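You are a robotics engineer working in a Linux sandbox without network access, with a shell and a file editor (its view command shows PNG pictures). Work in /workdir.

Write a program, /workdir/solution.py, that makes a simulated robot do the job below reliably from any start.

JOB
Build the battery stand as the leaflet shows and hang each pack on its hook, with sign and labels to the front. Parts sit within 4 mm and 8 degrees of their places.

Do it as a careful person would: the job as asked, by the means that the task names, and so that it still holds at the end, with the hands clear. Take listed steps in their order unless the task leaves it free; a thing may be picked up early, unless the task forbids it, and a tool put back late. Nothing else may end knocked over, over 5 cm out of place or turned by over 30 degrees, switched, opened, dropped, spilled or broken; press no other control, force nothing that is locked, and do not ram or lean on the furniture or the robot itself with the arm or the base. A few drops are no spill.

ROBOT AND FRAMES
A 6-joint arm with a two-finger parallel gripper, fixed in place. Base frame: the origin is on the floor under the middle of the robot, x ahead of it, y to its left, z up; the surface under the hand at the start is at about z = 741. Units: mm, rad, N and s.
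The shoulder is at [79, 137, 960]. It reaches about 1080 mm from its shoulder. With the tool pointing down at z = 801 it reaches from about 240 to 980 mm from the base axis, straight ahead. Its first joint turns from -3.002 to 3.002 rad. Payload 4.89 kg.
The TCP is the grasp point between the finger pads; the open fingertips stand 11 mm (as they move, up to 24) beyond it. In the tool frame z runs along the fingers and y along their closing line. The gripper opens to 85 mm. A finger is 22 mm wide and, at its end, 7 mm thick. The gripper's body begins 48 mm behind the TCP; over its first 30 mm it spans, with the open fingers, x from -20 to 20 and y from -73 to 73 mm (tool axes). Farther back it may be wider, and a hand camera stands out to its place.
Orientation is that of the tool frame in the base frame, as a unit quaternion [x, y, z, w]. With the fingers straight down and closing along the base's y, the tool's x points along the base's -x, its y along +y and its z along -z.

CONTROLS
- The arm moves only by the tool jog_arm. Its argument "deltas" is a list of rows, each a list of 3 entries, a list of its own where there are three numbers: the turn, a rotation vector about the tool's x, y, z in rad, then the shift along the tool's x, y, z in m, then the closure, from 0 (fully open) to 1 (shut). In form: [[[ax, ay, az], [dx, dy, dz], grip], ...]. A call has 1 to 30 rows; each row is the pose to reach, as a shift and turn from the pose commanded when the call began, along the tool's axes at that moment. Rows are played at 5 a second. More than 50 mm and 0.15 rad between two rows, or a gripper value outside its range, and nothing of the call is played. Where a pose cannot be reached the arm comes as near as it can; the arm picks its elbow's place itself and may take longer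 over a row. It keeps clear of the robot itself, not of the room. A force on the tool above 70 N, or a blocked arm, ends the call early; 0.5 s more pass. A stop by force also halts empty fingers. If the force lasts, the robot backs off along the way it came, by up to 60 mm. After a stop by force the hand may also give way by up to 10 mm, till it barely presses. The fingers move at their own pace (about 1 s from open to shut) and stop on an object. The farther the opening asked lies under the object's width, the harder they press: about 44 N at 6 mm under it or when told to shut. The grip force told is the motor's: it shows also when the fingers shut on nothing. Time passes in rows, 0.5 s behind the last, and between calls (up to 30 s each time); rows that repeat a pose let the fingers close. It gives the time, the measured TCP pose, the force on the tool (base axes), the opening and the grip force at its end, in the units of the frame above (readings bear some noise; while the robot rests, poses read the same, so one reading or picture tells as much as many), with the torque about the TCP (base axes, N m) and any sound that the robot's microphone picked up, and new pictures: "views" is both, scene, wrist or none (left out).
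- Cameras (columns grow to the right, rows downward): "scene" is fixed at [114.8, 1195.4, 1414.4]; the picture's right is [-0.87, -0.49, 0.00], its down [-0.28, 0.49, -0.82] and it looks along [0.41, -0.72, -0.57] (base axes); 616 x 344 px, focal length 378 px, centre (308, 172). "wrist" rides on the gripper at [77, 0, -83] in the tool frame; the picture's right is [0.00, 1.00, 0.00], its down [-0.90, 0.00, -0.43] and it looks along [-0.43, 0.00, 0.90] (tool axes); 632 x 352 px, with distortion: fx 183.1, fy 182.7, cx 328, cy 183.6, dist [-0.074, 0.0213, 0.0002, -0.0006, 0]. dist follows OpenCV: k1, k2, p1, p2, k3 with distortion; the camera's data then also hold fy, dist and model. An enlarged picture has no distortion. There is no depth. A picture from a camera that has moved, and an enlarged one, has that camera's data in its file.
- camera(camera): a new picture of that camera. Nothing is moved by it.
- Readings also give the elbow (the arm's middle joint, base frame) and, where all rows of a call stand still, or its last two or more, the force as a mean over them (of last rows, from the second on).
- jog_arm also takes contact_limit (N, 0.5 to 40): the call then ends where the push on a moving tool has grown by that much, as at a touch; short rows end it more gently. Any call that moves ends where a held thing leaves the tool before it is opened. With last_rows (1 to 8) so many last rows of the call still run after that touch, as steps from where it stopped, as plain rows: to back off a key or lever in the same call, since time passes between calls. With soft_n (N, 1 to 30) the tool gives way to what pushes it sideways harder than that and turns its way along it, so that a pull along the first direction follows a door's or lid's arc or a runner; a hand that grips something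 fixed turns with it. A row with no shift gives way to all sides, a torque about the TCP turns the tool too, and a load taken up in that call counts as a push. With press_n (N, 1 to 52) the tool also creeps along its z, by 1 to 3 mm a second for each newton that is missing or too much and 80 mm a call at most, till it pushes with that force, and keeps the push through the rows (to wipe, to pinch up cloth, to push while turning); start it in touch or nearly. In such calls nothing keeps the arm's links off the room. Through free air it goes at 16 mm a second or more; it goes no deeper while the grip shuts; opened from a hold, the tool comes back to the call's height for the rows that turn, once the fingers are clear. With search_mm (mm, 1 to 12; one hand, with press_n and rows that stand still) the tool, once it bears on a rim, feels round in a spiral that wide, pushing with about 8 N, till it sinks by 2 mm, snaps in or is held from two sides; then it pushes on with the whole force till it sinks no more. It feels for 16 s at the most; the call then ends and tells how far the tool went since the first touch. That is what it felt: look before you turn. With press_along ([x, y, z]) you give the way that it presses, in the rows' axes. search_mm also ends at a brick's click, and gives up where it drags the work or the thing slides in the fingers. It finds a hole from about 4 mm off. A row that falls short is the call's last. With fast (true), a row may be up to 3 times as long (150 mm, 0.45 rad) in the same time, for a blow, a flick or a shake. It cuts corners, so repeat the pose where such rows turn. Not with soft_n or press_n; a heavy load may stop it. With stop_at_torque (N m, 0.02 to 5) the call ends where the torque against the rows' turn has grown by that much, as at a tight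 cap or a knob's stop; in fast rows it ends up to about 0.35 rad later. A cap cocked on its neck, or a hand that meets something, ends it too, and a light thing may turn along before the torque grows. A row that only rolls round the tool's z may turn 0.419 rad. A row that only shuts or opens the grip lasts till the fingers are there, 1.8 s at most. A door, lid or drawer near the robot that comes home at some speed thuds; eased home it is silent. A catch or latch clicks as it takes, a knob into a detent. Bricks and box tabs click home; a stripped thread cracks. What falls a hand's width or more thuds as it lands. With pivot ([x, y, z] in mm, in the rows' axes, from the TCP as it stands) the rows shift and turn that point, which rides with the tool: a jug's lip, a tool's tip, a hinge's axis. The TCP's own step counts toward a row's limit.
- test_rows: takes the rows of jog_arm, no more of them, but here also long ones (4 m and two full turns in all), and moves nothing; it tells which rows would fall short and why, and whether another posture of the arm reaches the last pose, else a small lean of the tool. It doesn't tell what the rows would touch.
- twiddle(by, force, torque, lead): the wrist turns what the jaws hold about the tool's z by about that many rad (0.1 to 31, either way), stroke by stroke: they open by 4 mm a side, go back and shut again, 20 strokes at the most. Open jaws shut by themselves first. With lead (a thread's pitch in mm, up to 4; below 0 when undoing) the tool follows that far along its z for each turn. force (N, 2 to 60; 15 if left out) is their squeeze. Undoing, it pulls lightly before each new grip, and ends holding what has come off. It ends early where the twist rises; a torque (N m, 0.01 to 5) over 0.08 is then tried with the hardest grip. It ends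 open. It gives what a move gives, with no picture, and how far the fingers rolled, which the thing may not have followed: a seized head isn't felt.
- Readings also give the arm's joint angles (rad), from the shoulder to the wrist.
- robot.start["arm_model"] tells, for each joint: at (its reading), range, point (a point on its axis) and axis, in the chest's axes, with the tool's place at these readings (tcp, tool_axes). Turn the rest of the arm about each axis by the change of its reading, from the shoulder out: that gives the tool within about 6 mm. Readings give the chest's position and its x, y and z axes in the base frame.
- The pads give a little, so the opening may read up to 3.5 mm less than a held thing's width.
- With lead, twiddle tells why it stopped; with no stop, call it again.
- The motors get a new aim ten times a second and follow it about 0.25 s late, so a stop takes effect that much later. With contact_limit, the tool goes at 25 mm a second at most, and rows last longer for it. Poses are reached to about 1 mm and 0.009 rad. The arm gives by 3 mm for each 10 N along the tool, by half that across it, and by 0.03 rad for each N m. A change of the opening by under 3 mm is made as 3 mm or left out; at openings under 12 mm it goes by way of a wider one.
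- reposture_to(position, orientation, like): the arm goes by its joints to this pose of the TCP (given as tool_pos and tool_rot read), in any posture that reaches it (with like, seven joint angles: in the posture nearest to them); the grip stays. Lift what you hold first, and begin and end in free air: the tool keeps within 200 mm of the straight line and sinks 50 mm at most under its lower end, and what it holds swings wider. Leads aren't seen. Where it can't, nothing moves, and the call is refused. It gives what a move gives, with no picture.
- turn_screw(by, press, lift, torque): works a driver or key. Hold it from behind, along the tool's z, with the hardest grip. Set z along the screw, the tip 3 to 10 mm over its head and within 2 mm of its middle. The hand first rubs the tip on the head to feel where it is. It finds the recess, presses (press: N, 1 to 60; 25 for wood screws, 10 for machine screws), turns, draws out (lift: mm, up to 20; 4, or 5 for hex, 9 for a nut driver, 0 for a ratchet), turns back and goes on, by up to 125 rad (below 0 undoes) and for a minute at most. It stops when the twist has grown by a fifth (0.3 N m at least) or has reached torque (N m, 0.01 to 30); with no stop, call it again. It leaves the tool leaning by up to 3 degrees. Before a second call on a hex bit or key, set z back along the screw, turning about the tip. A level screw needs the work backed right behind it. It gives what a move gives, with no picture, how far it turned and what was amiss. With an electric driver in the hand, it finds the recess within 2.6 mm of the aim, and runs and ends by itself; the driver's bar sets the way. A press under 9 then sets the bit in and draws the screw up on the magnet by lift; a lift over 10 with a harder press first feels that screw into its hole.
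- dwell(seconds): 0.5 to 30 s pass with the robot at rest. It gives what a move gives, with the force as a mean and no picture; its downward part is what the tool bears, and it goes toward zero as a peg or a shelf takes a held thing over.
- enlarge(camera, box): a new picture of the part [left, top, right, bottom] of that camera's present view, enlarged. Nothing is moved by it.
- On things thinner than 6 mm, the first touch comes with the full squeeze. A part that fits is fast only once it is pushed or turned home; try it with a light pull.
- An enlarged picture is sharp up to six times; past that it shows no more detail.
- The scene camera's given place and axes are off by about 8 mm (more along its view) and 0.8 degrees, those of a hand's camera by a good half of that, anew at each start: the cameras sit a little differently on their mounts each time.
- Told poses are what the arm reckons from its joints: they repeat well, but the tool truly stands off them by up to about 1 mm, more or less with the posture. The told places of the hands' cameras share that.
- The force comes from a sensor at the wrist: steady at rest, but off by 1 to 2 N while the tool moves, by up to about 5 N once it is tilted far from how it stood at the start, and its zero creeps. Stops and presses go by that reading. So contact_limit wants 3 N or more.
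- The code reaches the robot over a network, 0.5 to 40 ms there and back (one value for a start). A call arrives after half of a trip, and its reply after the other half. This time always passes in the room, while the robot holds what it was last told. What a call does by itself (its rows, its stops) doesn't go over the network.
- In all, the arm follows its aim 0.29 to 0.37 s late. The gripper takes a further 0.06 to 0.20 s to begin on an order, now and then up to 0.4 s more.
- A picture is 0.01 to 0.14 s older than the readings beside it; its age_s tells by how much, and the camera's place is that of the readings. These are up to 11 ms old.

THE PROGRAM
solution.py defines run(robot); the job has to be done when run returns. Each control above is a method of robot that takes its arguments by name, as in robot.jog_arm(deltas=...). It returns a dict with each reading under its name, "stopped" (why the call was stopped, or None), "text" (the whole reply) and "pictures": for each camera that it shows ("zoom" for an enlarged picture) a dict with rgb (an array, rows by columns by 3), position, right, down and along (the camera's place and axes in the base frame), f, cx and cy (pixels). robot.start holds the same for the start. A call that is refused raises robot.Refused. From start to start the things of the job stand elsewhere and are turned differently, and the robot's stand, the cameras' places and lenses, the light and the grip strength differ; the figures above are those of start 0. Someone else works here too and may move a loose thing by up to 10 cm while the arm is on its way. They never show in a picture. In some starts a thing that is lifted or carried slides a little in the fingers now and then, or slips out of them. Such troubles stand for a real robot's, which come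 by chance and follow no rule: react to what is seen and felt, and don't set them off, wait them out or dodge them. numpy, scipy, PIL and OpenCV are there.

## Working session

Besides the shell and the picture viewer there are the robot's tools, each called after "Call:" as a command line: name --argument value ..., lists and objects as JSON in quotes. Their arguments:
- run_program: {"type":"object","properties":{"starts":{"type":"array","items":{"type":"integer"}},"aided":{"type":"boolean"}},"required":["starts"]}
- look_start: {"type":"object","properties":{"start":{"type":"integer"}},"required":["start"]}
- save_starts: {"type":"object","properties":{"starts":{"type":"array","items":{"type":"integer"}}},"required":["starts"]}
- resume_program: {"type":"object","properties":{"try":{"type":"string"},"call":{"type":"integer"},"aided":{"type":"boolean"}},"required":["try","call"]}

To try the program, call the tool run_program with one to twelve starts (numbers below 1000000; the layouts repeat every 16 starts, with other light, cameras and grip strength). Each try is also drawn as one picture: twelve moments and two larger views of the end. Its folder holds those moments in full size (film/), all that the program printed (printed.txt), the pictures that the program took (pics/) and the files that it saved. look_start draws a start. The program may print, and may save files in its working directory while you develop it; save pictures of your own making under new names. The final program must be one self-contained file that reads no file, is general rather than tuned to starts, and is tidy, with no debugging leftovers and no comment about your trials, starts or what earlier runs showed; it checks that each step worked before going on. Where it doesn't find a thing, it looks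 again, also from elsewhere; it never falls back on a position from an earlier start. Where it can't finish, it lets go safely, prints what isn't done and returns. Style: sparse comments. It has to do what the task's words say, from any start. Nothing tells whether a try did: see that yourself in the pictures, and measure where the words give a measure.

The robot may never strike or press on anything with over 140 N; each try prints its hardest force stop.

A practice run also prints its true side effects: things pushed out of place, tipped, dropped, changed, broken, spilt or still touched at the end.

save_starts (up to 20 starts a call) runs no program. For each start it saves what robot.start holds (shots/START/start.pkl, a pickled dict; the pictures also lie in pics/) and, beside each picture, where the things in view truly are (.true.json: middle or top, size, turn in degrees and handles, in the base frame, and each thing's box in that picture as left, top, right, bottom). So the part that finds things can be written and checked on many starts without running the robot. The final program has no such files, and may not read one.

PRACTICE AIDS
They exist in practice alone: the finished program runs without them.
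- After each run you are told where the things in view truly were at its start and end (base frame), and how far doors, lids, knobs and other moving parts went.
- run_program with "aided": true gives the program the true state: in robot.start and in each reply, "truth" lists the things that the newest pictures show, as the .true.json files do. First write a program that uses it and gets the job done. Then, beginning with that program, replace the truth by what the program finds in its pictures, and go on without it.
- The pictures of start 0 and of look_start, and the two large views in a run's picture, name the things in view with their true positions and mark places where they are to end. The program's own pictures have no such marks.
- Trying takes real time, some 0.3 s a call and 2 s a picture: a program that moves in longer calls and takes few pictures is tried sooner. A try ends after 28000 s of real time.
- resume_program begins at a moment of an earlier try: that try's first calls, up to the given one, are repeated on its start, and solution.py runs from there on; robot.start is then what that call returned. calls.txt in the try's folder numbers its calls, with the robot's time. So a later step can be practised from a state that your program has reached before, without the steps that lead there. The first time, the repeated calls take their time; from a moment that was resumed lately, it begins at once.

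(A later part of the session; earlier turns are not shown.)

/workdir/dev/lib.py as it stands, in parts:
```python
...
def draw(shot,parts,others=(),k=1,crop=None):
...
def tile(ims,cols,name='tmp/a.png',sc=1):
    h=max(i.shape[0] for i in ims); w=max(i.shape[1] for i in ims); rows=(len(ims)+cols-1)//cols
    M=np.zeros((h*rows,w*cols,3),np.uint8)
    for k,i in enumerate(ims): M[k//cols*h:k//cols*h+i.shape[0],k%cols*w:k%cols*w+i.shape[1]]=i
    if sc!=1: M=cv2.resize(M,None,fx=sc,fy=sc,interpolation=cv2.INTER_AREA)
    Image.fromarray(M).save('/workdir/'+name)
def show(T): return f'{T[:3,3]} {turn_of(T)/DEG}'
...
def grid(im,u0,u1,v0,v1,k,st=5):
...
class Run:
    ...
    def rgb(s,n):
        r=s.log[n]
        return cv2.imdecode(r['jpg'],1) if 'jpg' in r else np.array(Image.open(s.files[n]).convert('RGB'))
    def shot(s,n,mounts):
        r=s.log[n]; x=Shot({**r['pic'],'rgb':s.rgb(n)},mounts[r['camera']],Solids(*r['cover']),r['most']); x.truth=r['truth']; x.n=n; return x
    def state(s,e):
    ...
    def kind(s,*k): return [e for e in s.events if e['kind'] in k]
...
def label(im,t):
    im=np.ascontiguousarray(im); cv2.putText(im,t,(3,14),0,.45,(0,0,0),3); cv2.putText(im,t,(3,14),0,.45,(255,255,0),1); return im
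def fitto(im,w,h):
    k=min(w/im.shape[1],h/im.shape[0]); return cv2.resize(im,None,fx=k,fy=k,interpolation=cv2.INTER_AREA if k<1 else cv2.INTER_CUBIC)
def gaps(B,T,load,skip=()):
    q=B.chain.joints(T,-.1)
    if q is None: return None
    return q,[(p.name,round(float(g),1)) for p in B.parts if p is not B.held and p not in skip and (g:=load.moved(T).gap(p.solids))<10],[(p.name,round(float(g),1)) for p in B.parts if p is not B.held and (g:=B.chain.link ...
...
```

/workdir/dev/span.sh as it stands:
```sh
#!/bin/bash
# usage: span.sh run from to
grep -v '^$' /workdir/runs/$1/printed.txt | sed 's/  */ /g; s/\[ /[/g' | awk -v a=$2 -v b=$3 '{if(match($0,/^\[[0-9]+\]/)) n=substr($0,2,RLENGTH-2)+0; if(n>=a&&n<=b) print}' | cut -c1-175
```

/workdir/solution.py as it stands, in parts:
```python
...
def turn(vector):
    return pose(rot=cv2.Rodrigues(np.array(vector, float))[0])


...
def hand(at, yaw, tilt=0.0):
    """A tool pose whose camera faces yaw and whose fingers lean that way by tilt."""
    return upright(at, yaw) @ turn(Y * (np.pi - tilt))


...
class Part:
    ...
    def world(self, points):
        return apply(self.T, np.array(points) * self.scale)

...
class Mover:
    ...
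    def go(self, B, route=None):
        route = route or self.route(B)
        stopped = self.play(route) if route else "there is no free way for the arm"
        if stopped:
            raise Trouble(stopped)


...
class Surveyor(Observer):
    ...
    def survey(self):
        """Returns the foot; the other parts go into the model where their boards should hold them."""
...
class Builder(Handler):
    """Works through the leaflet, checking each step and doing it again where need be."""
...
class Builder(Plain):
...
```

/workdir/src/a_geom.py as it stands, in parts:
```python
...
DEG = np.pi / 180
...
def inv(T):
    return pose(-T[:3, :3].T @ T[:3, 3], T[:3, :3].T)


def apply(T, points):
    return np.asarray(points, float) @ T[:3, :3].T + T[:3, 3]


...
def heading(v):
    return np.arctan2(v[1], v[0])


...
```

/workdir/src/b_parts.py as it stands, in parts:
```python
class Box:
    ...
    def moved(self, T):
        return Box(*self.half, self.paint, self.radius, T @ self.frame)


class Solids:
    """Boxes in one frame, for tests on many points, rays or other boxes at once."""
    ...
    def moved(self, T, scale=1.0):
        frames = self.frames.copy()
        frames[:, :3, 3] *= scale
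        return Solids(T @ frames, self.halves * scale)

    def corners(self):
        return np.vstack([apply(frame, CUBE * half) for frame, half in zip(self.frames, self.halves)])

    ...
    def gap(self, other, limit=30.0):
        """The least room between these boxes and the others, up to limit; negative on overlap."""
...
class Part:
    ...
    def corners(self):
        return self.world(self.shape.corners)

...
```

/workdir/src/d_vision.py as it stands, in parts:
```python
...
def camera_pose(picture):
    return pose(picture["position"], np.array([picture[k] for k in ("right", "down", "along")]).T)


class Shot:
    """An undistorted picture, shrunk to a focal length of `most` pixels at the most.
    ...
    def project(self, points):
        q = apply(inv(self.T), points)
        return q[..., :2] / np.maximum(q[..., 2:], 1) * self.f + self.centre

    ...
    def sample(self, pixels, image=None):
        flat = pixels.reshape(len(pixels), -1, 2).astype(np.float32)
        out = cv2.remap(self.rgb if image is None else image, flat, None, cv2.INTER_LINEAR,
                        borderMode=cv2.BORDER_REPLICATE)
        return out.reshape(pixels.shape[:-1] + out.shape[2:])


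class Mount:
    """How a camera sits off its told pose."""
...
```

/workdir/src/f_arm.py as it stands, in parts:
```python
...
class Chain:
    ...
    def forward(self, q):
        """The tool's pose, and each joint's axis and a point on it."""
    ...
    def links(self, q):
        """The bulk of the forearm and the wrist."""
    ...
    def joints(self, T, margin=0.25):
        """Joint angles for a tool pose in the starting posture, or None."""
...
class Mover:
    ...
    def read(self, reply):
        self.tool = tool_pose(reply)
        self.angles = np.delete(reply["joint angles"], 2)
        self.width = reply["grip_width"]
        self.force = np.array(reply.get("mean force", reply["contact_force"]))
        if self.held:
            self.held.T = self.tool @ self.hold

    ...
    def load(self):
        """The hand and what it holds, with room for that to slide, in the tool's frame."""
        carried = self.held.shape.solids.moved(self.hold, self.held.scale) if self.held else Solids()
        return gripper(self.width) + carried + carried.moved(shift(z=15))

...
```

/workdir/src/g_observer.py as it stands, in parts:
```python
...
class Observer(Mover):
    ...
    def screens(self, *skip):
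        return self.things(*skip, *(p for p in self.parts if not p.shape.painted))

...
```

```bash
cd /workdir && export OMP_NUM_THREADS=1 && sed -n '517,521p;534,537p' runs/021_start50/calls.txt | cut -c1-260; cat > /tmp/t6.py <<'E'
exec(open('/workdir/dev/lib.py').read())
R=Run('021_start50'); e=[e for e in R.kind('measure') if e['call']>=520][0]; B=R.state(e)
print(e['call'],show(B.tool),B.tool[:3,2],gaps(B,B.tool,B.load()))
w=[p for p in B.parts if p.name=='wall'][0]; print(show(w.T))
q=B.chain.joints(B.tool,-.1); L=B.chain.links(q)+B.load().moved(B.tool); c=apply(inv(w.T),L.corners()); print(c.max(0),c[c[:,1].argmax()],c[c[:,2].argmax()],L.gap(w.solids,200))
R=Run('021_start47'); ims=[]
for e in R.kind('confirm'):
    if 182<e['call']<230:
        B=R.state(e); p=B.parts[e['index']]; ims+=[fitto(draw(B.shot(n),[p],B.screens(p)),620,350) for n in (e['shots'][0],e['shots'][1],e['first'])]
tile(ims[:3],3)
E
python3 /tmp/t6.py; dev/span.sh 021_start47 182 232 | grep -v measure; ls runs/021_start50/film
```

```text
517 803.0 s jog_arm
518 803.4 s test_rows
519 810.1 s jog_arm
520 811.2 s jog_arm
521 811.4 s test_rows
534 832.0 s jog_arm
535 832.1 s test_rows
536 838.2 s jog_arm
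537 838.5 s test_rows
520 [ 653.    39.  1086.4] [150.64  77.88 -13.66] [-0.06 -0.22 -0.97] (array([-0.07,  0.26,  1.42,  1.63,  1.8 ,  2.13]), [], [])
[602.58 250.63 729.23] [ -0.    -0.   -94.86]
[329.8  145.81 688.2 ] [211.58 145.81 447.43] [ 329.64 -452.96  688.2 ] 21.435318081458405
[182] EXAMINE cross bar [433.9 749. 761.6] 0.66 [423.1 748.1 753.8][-51.5 46. -74.6] ERR [0.4 -1.6 -1.8] yaw 0.1 tilt 63.5/64
[182] RESTAGE cross bar
[182] take cross bar [-28.1 24. 16.2][103. -0. -0.] lean 13
[187] confirm cross bar 0.71 [-0.1 -0.1 -0.1][0.4 -0.1 0.1] ERR [-0.5 1.4 -1.9] yaw 0.1 tilt 64.0/64
Trying again: the fingers missed the cross bar.
[196] ===== cross bar 3 t 338.7
[204] FIND cross bar [434.8 749.2 759.4]
[213] EXAMINE cross bar [434.8 749.2 759.4] 0.62 [421.1 748.3 753.8][-51.4 46.2 -74.7] ERR [0.3 -1.6 -1.8] yaw -0.1 tilt 63.6/64
[213] RESTAGE cross bar
[213] take cross bar [28.1 22.5 15.9][-0. -140.9 112.1] lean 13
[217] confirm cross bar 0.73 [0.1 -0. 0. ][0.5 0.1 -0.2] ERR [-0.2 1.5 -1.8] yaw -0.1 tilt 64.1/64
Trying again: the fingers missed the cross bar.
[225] ===== cross bar 4 t 416.6
00_0s.png
01_53s.png
02_83s.png
03_126s.png
04_161s.png
05_237s.png
06_302s.png
07_431s.png
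08_540s.png
09_751s.png
10_886s.png
11_1009s.png
```

View /workdir/tmp/a.png

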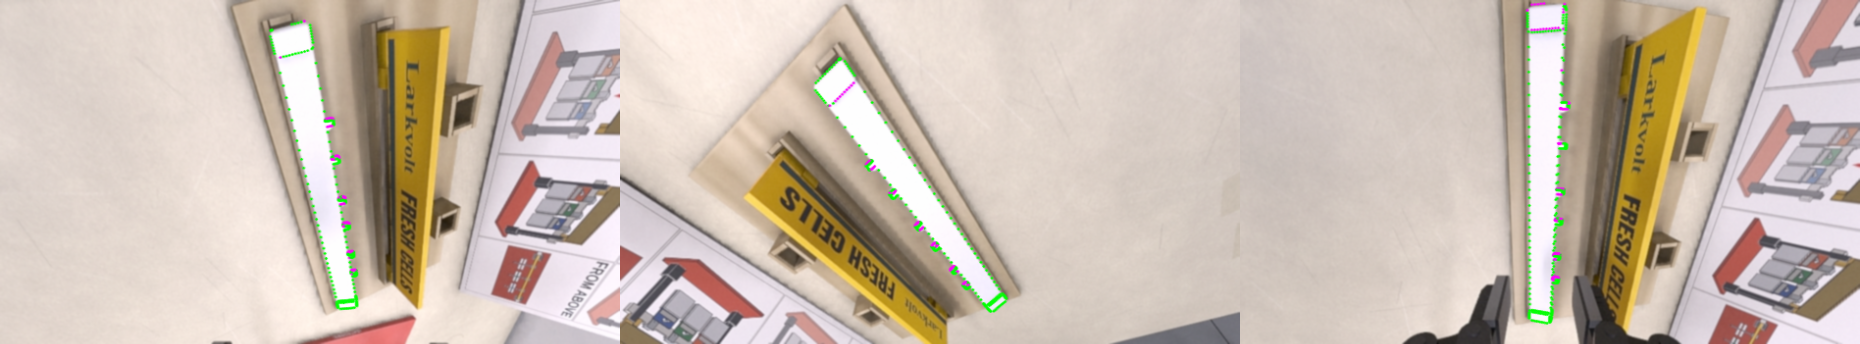

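View /workdir/runs/021_start50/film.png

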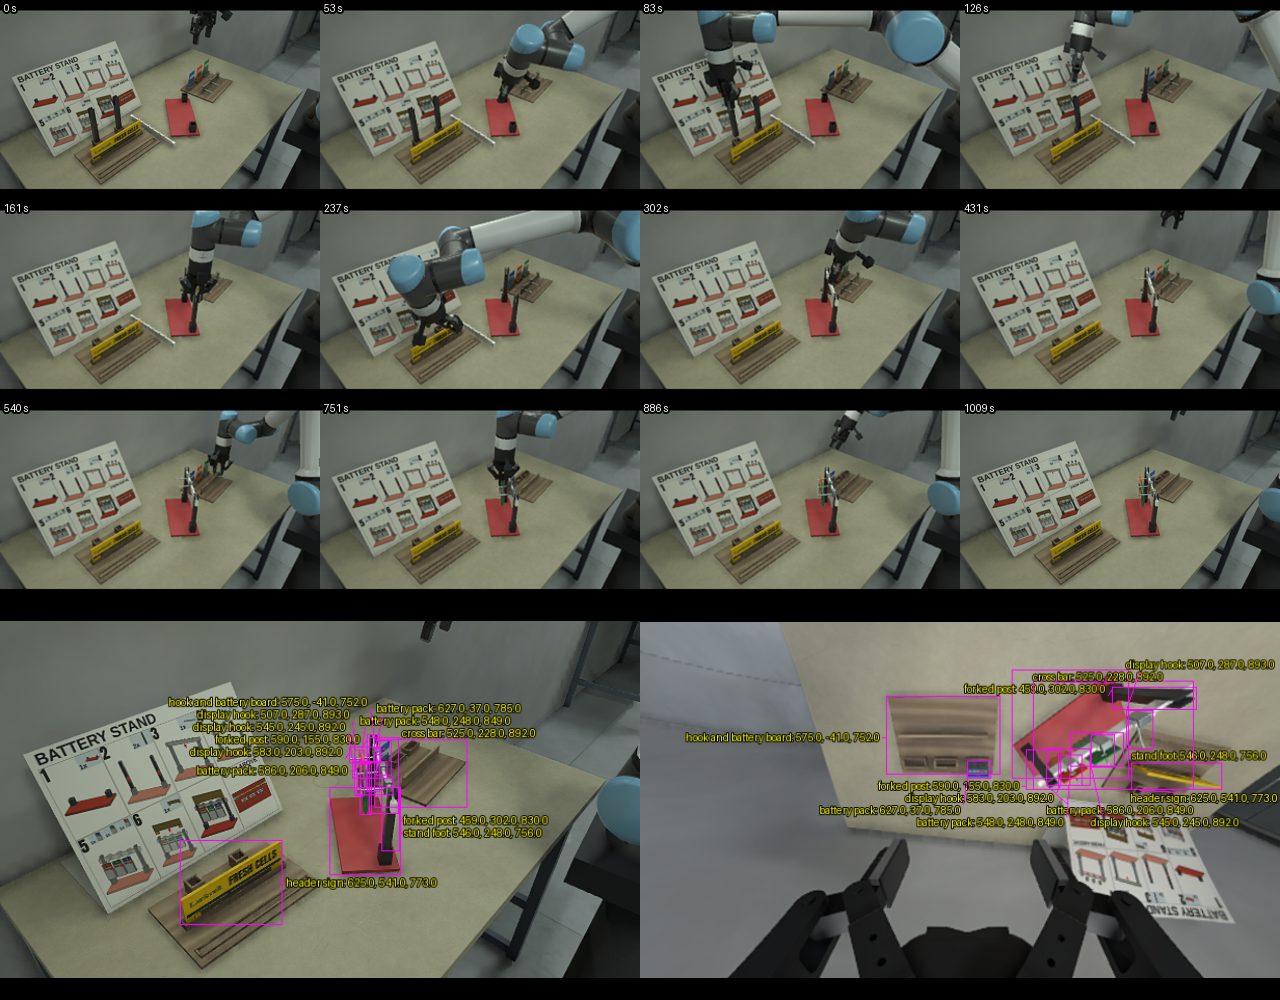

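```bash
cd /workdir && export OMP_NUM_THREADS=1 && cat > /tmp/t7.py <<'E'
exec(open('/workdir/dev/lib.py').read())
ims=[]
for k in range(16):
    s=pickle.load(open(f'shots/{k}/start.pkl','rb')); ims.append(label(fitto(s['pictures']['scene']['rgb'].copy(),460,260),str(k)))
tile(ims,4)
E
python3 /tmp/t7.py
```

```text
(no output)
```

View /workdir/tmp/a.png

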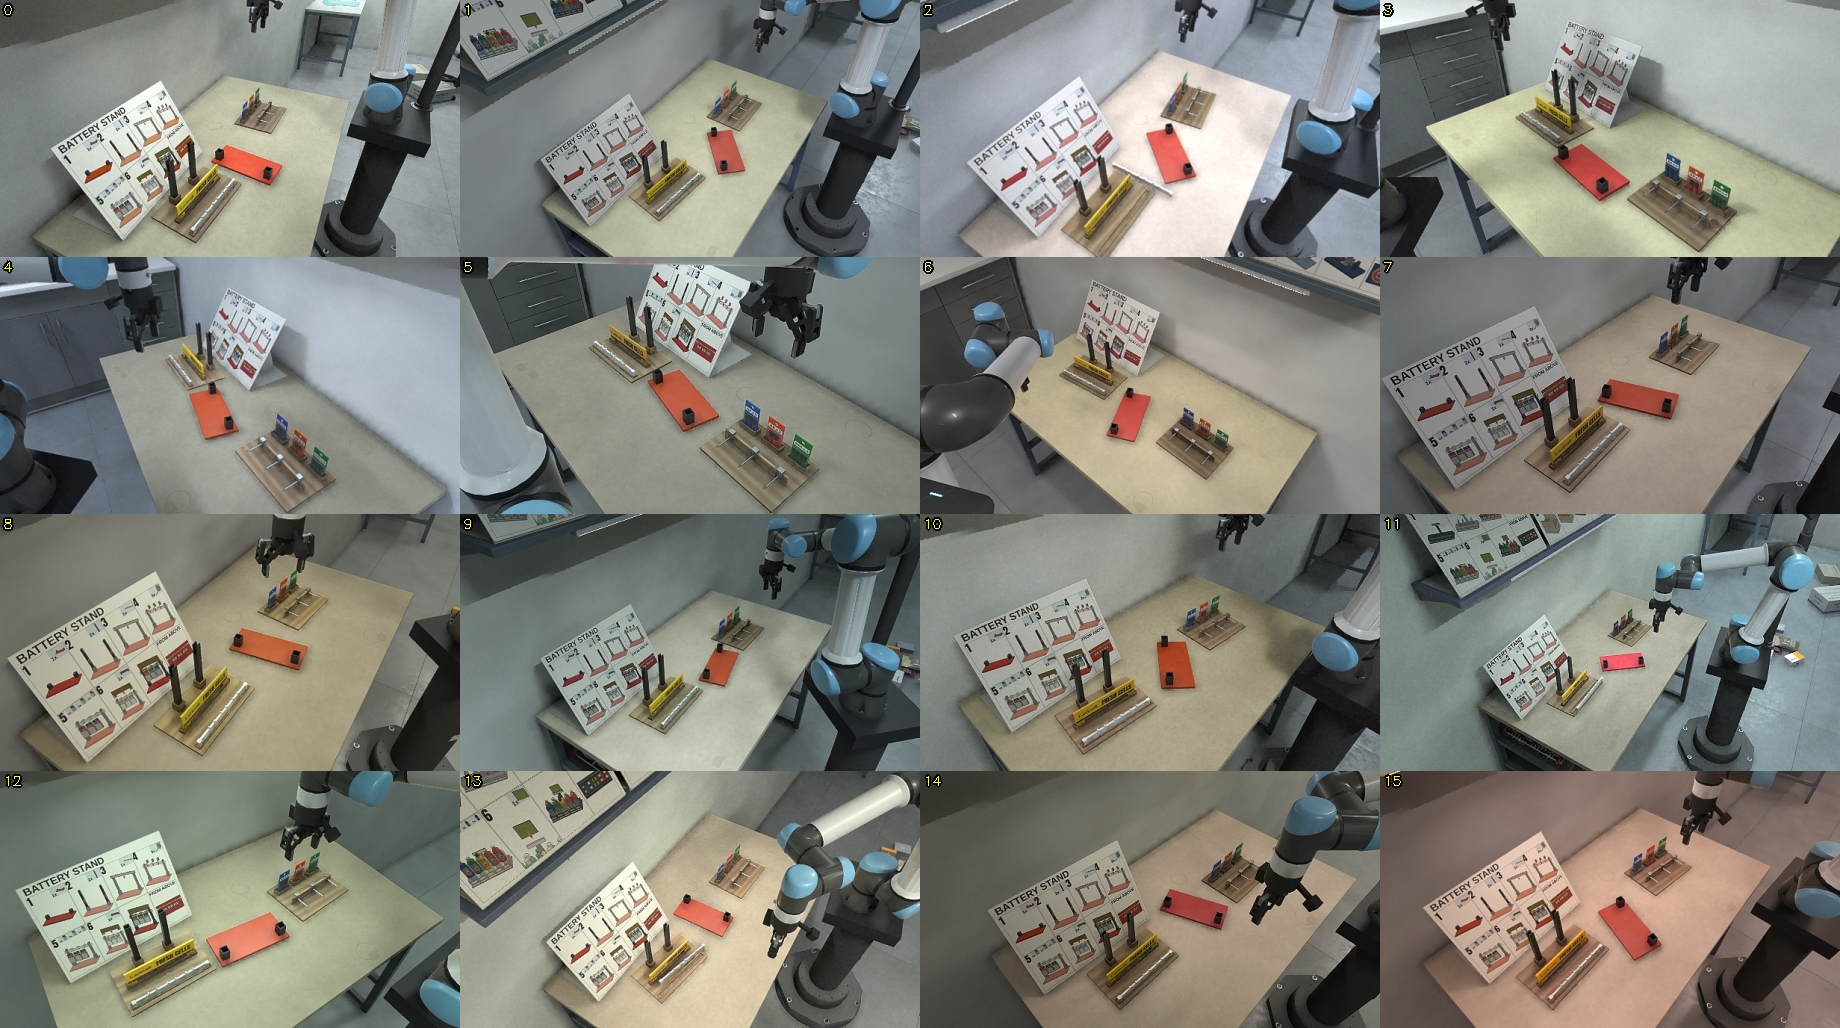

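```bash
cd /workdir && export OMP_NUM_THREADS=1 && cat > /tmp/t6.py <<'E'
exec(open('/workdir/dev/lib.py').read())
R=Run('021_start50')
for c in (520,536,552,568):
    e=[e for e in R.kind('measure') if e['call']>=c][0]; B=R.state(e); q=B.chain.joints(B.tool,-.1)
    print(e['call'],B.tool[:3,3],B.tool[:3,2],B.tool[:3,0],q,'\n  ',B.chain.forward(q)[2][2:].round(0).tolist())
w=[p for p in B.parts if p.name=='wall'][0]
print(max((apply(inv(w.T),B.chain.links(r['angles']).corners())[:,1].max(),r['call'],r['tool'][2,3]) for r in R.log if r['tool'][2,3]>1000))
pts={0:((227,76),(348,100)),1:((712,59),(827,103)),2:((1160,58),(1290,93)),7:((1655,292),(1811,348)),9:((717,590),(808,624)),11:((1615,588),(1707,622)),6:((1316,432),(1180,366)),3:((1580,56),(1426,128))}
for k,P in pts.items():
    s=pickle.load(open(f'shots/{k}/start.pkl','rb')); c=s['pictures']['scene']; R=Run(f'020_start{k}'); B=R.state(R.kind('measure')[0]); w=[p for p in B.parts if p.name=='wall'][0]
    out=[]
    for u,v in P:
        kk=min(460/c['rgb'].shape[1],260/c['rgb'].shape[0]); u,v=(u-k%4*460)/kk,(v-k//4*257)/kk
        T=camera_pose(c); d=T[:3,:3]@[(u-c['cx'])/c['f'],(v-c['cy'])/c['f'],1]; p=T[:3,3]+d*(B.table.T[2,3]-T[2,3])/d[2]; out+=[p[:2].round(),apply(inv(w.T),p)[:2].round()]
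    print(k,'%.1f'%(heading(w.T[:3,0])/DEG),*out,apply(inv(w.T),[p for p in B.parts if p.name=='leaflet'][0].T[:3,3])[:2].round(),apply(inv(w.T),[p for p in B.parts if p.name=='foot'][0].T[:3,3])[:2].round())
E
python3 /tmp/t6.py
```

```text
520 [ 653.    39.  1086.4] [-0.06 -0.22 -0.97] [ 0.57  0.79 -0.22] [-0.07  0.26  1.42  1.63  1.8   2.13] 
   [[171.0, -1.0, 1370.0], [560.0, -27.0, 1326.0], [568.0, 100.0, 1326.0], [662.0, 71.0, 1224.0]]
536 [ 660.5   21.3 1080.9] [-0.02 -0.11 -0.99] [ 0.65  0.75 -0.09] [-0.15  0.24  1.46  1.7   1.68  2.13] 
   [[162.0, -8.0, 1372.0], [547.0, -64.0, 1321.0], [565.0, 61.0, 1321.0], [662.0, 36.0, 1222.0]]
552 [ 649.6   21.7 1073. ] [-0.02 -0.11 -0.99] [ 0.68  0.73 -0.09] [-0.15  0.22  1.5   1.72  1.68  2.18] 
   [[154.0, -7.0, 1374.0], [537.0, -63.0, 1314.0], [555.0, 62.0, 1314.0], [652.0, 37.0, 1214.0]]
568 [ 659.6   22.  1083. ] [-0.01 -0.11 -0.99] [ 0.67  0.74 -0.09] [-0.14  0.24  1.46  1.7   1.68  2.16] 
   [[160.0, -8.0, 1373.0], [545.0, -63.0, 1323.0], [563.0, 62.0, 1323.0], [661.0, 37.0, 1224.0]]
(np.float64(196.3185781226773), 377, np.float64(1021.4))
0 -85.9 [ 875. -108.] [588. 322.] [ 214. -156.] [ 588. -341.] [-278.  207.] [-58. -70.]
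1 -93.0 [ 872. -178.] [605. 312.] [ 200. -119.] [ 581. -362.] [-351.  221.] [ 14. -96.]
2 -94.8 [ 849. -314.] [541. 297.] [ 203. -312.] [ 592. -348.] [-260.  224.] [  6. -53.]
7 -88.7 [1008. -235.] [656. 368.] [ 283. -219.] [ 623. -356.] [-353.  226.] [-32. -22.]
9 -135.6 [  286. -1032.] [615. 298.] [ -53. -584.] [ 544. -258.] [-343.  223.] [ 11. -55.]
11 -96.4 [ 993. -415.] [623. 395.] [ 319. -303.] [ 586. -287.] [-330.  213.] [ 21. -86.]
6 -93.3 [1058. -404.] [592. 372.] [1033.  233.] [-43. 310.] [-340.  225.] [  1. -58.]
3 -46.5 [ 504. 1154.] [-711.  516.] [-17. 480.] [-581. -325.] [-321.  224.] [  7. -82.]
```

```bash
cd /workdir && cat > /tmp/probe.py <<'E'


def run(robot):
    import pickle
    B=Builder(robot); B.survey(); w=[p for p in B.parts if p.name=='wall'][0]; yaw=heading(w.T[:3,1]); out=[]
    for y,z,tilt in ((-120,420,80),(-120,600,85),(-120,750,80)):
        T=hand(w.world((100,y,z)),yaw,tilt*DEG)
        if z<500: T=T@turn(Z*2.6)
        try:
            B.go(T); out.append(robot.enlarge(camera='wrist',box=[100,0,560,352])['pictures']['zoom'])
        except Trouble as t: print(t)
    pickle.dump((out,w.T,B.mounts['wrist'].T),open('probe.pkl','wb'))
E
cat src/*.py /tmp/probe.py > solution.py
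```

```text
(no output)
```

Call:
run_program --starts '[2,7,9,11]' --aided true

```text
start 2: the program ran to its end; ended at 62 s after 43 calls; force stops 0; side effects: none; picture: runs/022_start2/film.png
truly, at the start (base frame, mm): stand foot middle [546.0, 248.0, 756.0], turned 132.0 degrees; forked post middle [690.0, 582.0, 826.0], turned -98.0 degrees; forked post middle [677.0, 484.0, 826.0], turned -98.0 degrees; cross bar middle [588.0, 397.0, 745.0], turned 175.0 degrees; header sign middle [625.0, 541.0, 773.0], turned -98.0 degrees; display hook middle [534.0, 35.0, 767.0], turned -88.0 degrees; battery pack middle [630.0, -39.0, 785.0], turned -88.0 degrees; display hook middle [536.0, -42.0, 767.0], turned -88.0 degrees; battery pack middle [632.0, -116.0, 785.0], turned -88.0 degrees; display hook middle [538.0, -118.0, 767.0], turned -88.0 degrees; battery pack middle [628.0, 38.0, 785.0], turned -88.0 degrees; hook and battery board middle [576.0, -41.0, 752.0], turned -88.0 degrees
truly, at the end (base frame, mm): stand foot middle [546.0, 248.0, 756.0], turned 132.0 degrees; forked post middle [690.0, 582.0, 826.0], turned -98.0 degrees; forked post middle [677.0, 484.0, 826.0], turned -98.0 degrees; cross bar middle [588.0, 397.0, 745.0], turned 175.0 degrees; header sign middle [625.0, 541.0, 773.0], turned -98.0 degrees; display hook middle [534.0, 35.0, 767.0], turned -88.0 degrees; battery pack middle [630.0, -39.0, 785.0], turned -88.0 degrees; display hook middle [536.0, -42.0, 767.0], turned -88.0 degrees; battery pack middle [632.0, -116.0, 785.0], turned -88.0 degrees; display hook middle [538.0, -118.0, 767.0], turned -88.0 degrees; battery pack middle [628.0, 38.0, 785.0], turned -88.0 degrees; carton leaflet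 middle [819.0, 223.0, 1544.0], turned -96.0 degrees

start 7: the program ran to its end; ended at 64 s after 43 calls; force stops 0; side effects: none; picture: runs/022_start7/film.png
truly, at the start (base frame, mm): stand foot middle [603.0, 443.0, 754.0], turned 20.0 degrees; forked post middle [669.0, 737.0, 819.0], turned -87.0 degrees; forked post middle [674.0, 645.0, 819.0], turned -87.0 degrees; cross bar middle [559.0, 685.0, 750.0], turned -87.0 degrees; header sign middle [616.0, 688.0, 769.0], turned -87.0 degrees; display hook middle [586.0, 200.0, 764.0], turned -88.0 degrees; battery pack middle [678.0, 132.0, 781.0], turned -88.0 degrees; display hook middle [589.0, 128.0, 764.0], turned -88.0 degrees; battery pack middle [681.0, 59.0, 781.0], turned -88.0 degrees; display hook middle [592.0, 56.0, 764.0], turned -88.0 degrees; battery pack middle [675.0, 204.0, 781.0], turned -88.0 degrees; hook and battery board middle [627.0, 130.0, 750.0], turned -88.0 degrees
truly, at the end (base frame, mm): stand foot middle [603.0, 443.0, 754.0], turned 20.0 degrees; forked post middle [669.0, 737.0, 819.0], turned -87.0 degrees; forked post middle [674.0, 645.0, 819.0], turned -87.0 degrees; cross bar middle [559.0, 685.0, 750.0], turned -87.0 degrees; header sign middle [616.0, 688.0, 769.0], turned -87.0 degrees; display hook middle [586.0, 200.0, 764.0], turned -88.0 degrees; battery pack middle [678.0, 132.0, 781.0], turned -88.0 degrees; display hook middle [589.0, 128.0, 764.0], turned -88.0 degrees; battery pack middle [681.0, 59.0, 781.0], turned -88.0 degrees; display hook middle [592.0, 56.0, 764.0], turned -88.0 degrees; battery pack middle [675.0, 204.0, 781.0], turned -88.0 degrees; carton leaflet middle [857.0, 420.0, 1543.0], turned -89.0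 degrees

start 9: the program ran to its end; ended at 44 s after 33 calls; force stops 0; side effects: none; picture: runs/022_start9/film.png
truly, at the start (base frame, mm): stand foot middle [470.0, -357.0, 770.0], turned -122.0 degrees; forked post middle [788.0, -197.0, 836.0], turned -134.0 degrees; forked post middle [723.0, -265.0, 836.0], turned -134.0 degrees; cross bar middle [673.0, -152.0, 767.0], turned -134.0 degrees; header sign middle [715.0, -192.0, 786.0], turned -134.0 degrees; display hook middle [340.0, -505.0, 780.0], turned -136.0 degrees; battery pack middle [351.0, -620.0, 797.0], turned -136.0 degrees; display hook middle [288.0, -556.0, 780.0], turned -136.0 degrees; battery pack middle [299.0, -671.0, 797.0], turned -136.0 degrees; display hook middle [236.0, -607.0, 780.0], turned -136.0 degrees; battery pack middle [403.0, -569.0, 797.0], turned -136.0 degrees; hook and battery board middle [315.0, -584.0, 766.0], turned -136.0 degrees
truly, at the end (base frame, mm): stand foot middle [470.0, -357.0, 770.0], turned -122.0 degrees; forked post middle [788.0, -197.0, 836.0], turned -134.0 degrees; forked post middle [723.0, -265.0, 836.0], turned -134.0 degrees; cross bar middle [673.0, -152.0, 767.0], turned -134.0 degrees; header sign middle [715.0, -192.0, 786.0], turned -134.0 degrees; display hook middle [340.0, -505.0, 780.0], turned -136.0 degrees; battery pack middle [351.0, -620.0, 797.0], turned -136.0 degrees; display hook middle [288.0, -556.0, 780.0], turned -136.0 degrees; battery pack middle [299.0, -671.0, 797.0], turned -136.0 degrees; display hook middle [236.0, -607.0, 780.0], turned -136.0 degrees; battery pack middle [403.0, -569.0, 797.0], turned -136.0 degrees; hook and battery board middle [315.0, -584.0, 766.0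], turned -136.0 degrees; frame parts board middle [715.0, -192.0, 763.0], turned -134.0 degrees
there is no free way for the arm
there is no free way for the arm
there is no free way for the arm

start 11: the program ran to its end; ended at 65 s after 43 calls; force stops 0; side effects: none; picture: runs/022_start11/film.png
truly, at the start (base frame, mm): stand foot middle [582.0, 237.0, 760.0], turned 33.0 degrees; forked post middle [765.0, 566.0, 826.0], turned -96.0 degrees; forked post middle [755.0, 473.0, 826.0], turned -96.0 degrees; cross bar middle [631.0, 513.0, 757.0], turned 85.0 degrees; header sign middle [704.0, 525.0, 776.0], turned -96.0 degrees; display hook middle [619.0, 52.0, 770.0], turned -101.0 degrees; battery pack middle [693.0, -37.0, 787.0], turned -101.0 degrees; display hook middle [605.0, -19.0, 770.0], turned -101.0 degrees; battery pack middle [678.0, -108.0, 787.0], turned -101.0 degrees; display hook middle [591.0, -91.0, 770.0], turned -101.0 degrees; battery pack middle [707.0, 34.0, 787.0], turned -101.0 degrees
truly, at the end (base frame, mm): stand foot middle [582.0, 237.0, 760.0], turned 33.0 degrees; forked post middle [765.0, 566.0, 826.0], turned -96.0 degrees; forked post middle [755.0, 473.0, 826.0], turned -96.0 degrees; cross bar middle [631.0, 513.0, 757.0], turned 85.0 degrees; header sign middle [704.0, 525.0, 776.0], turned -96.0 degrees; display hook middle [619.0, 52.0, 770.0], turned -101.0 degrees; battery pack middle [693.0, -37.0, 787.0], turned -101.0 degrees; battery pack middle [678.0, -108.0, 787.0], turned -101.0 degrees; battery pack middle [707.0, 34.0, 787.0], turned -101.0 degrees; carton leaflet middle [900.0, 201.0, 1550.0], turned -97.0 degrees
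```

```bash
cd /workdir && export OMP_NUM_THREADS=1 && cat > /tmp/t7.py <<'E'
exec(open('/workdir/dev/lib.py').read())
ims=[]
for k in (2,7,11):
    out,W,M=pickle.load(open(f'runs/022_start{k}/probe.pkl','rb')); m=Mount(); m.T=M
    shots=[Shot(p,m,Solids()) for p in out]
    # photo-consistent horizontal edges along the wall's x
    ys,zs=np.meshgrid(np.arange(60,460,1.),np.arange(800,540,-1.)); acc=[]
    for s in shots:
        g=np.abs(cv2.Sobel(np.log(s.rgb.mean(2)+15),-1,0,1))
        acc.append(np.mean([s.sample(s.project(apply(W,np.stack([0*ys+x,ys,zs],-1))),g) for x in range(90,111,4)],0))
    im=(np.clip(np.stack(acc,-1)*.9,0,1)*255).astype(np.uint8)
    im=grid(cv2.resize(255-im,None,fx=1.5,fy=1.5),60,460,540,800,1.5,20)
    ims+=[fitto(p['rgb'],600,390) for p in out[:2]]+[im]
tile(ims,3)
E
python3 /tmp/t7.py
```

```text
(no output)
```

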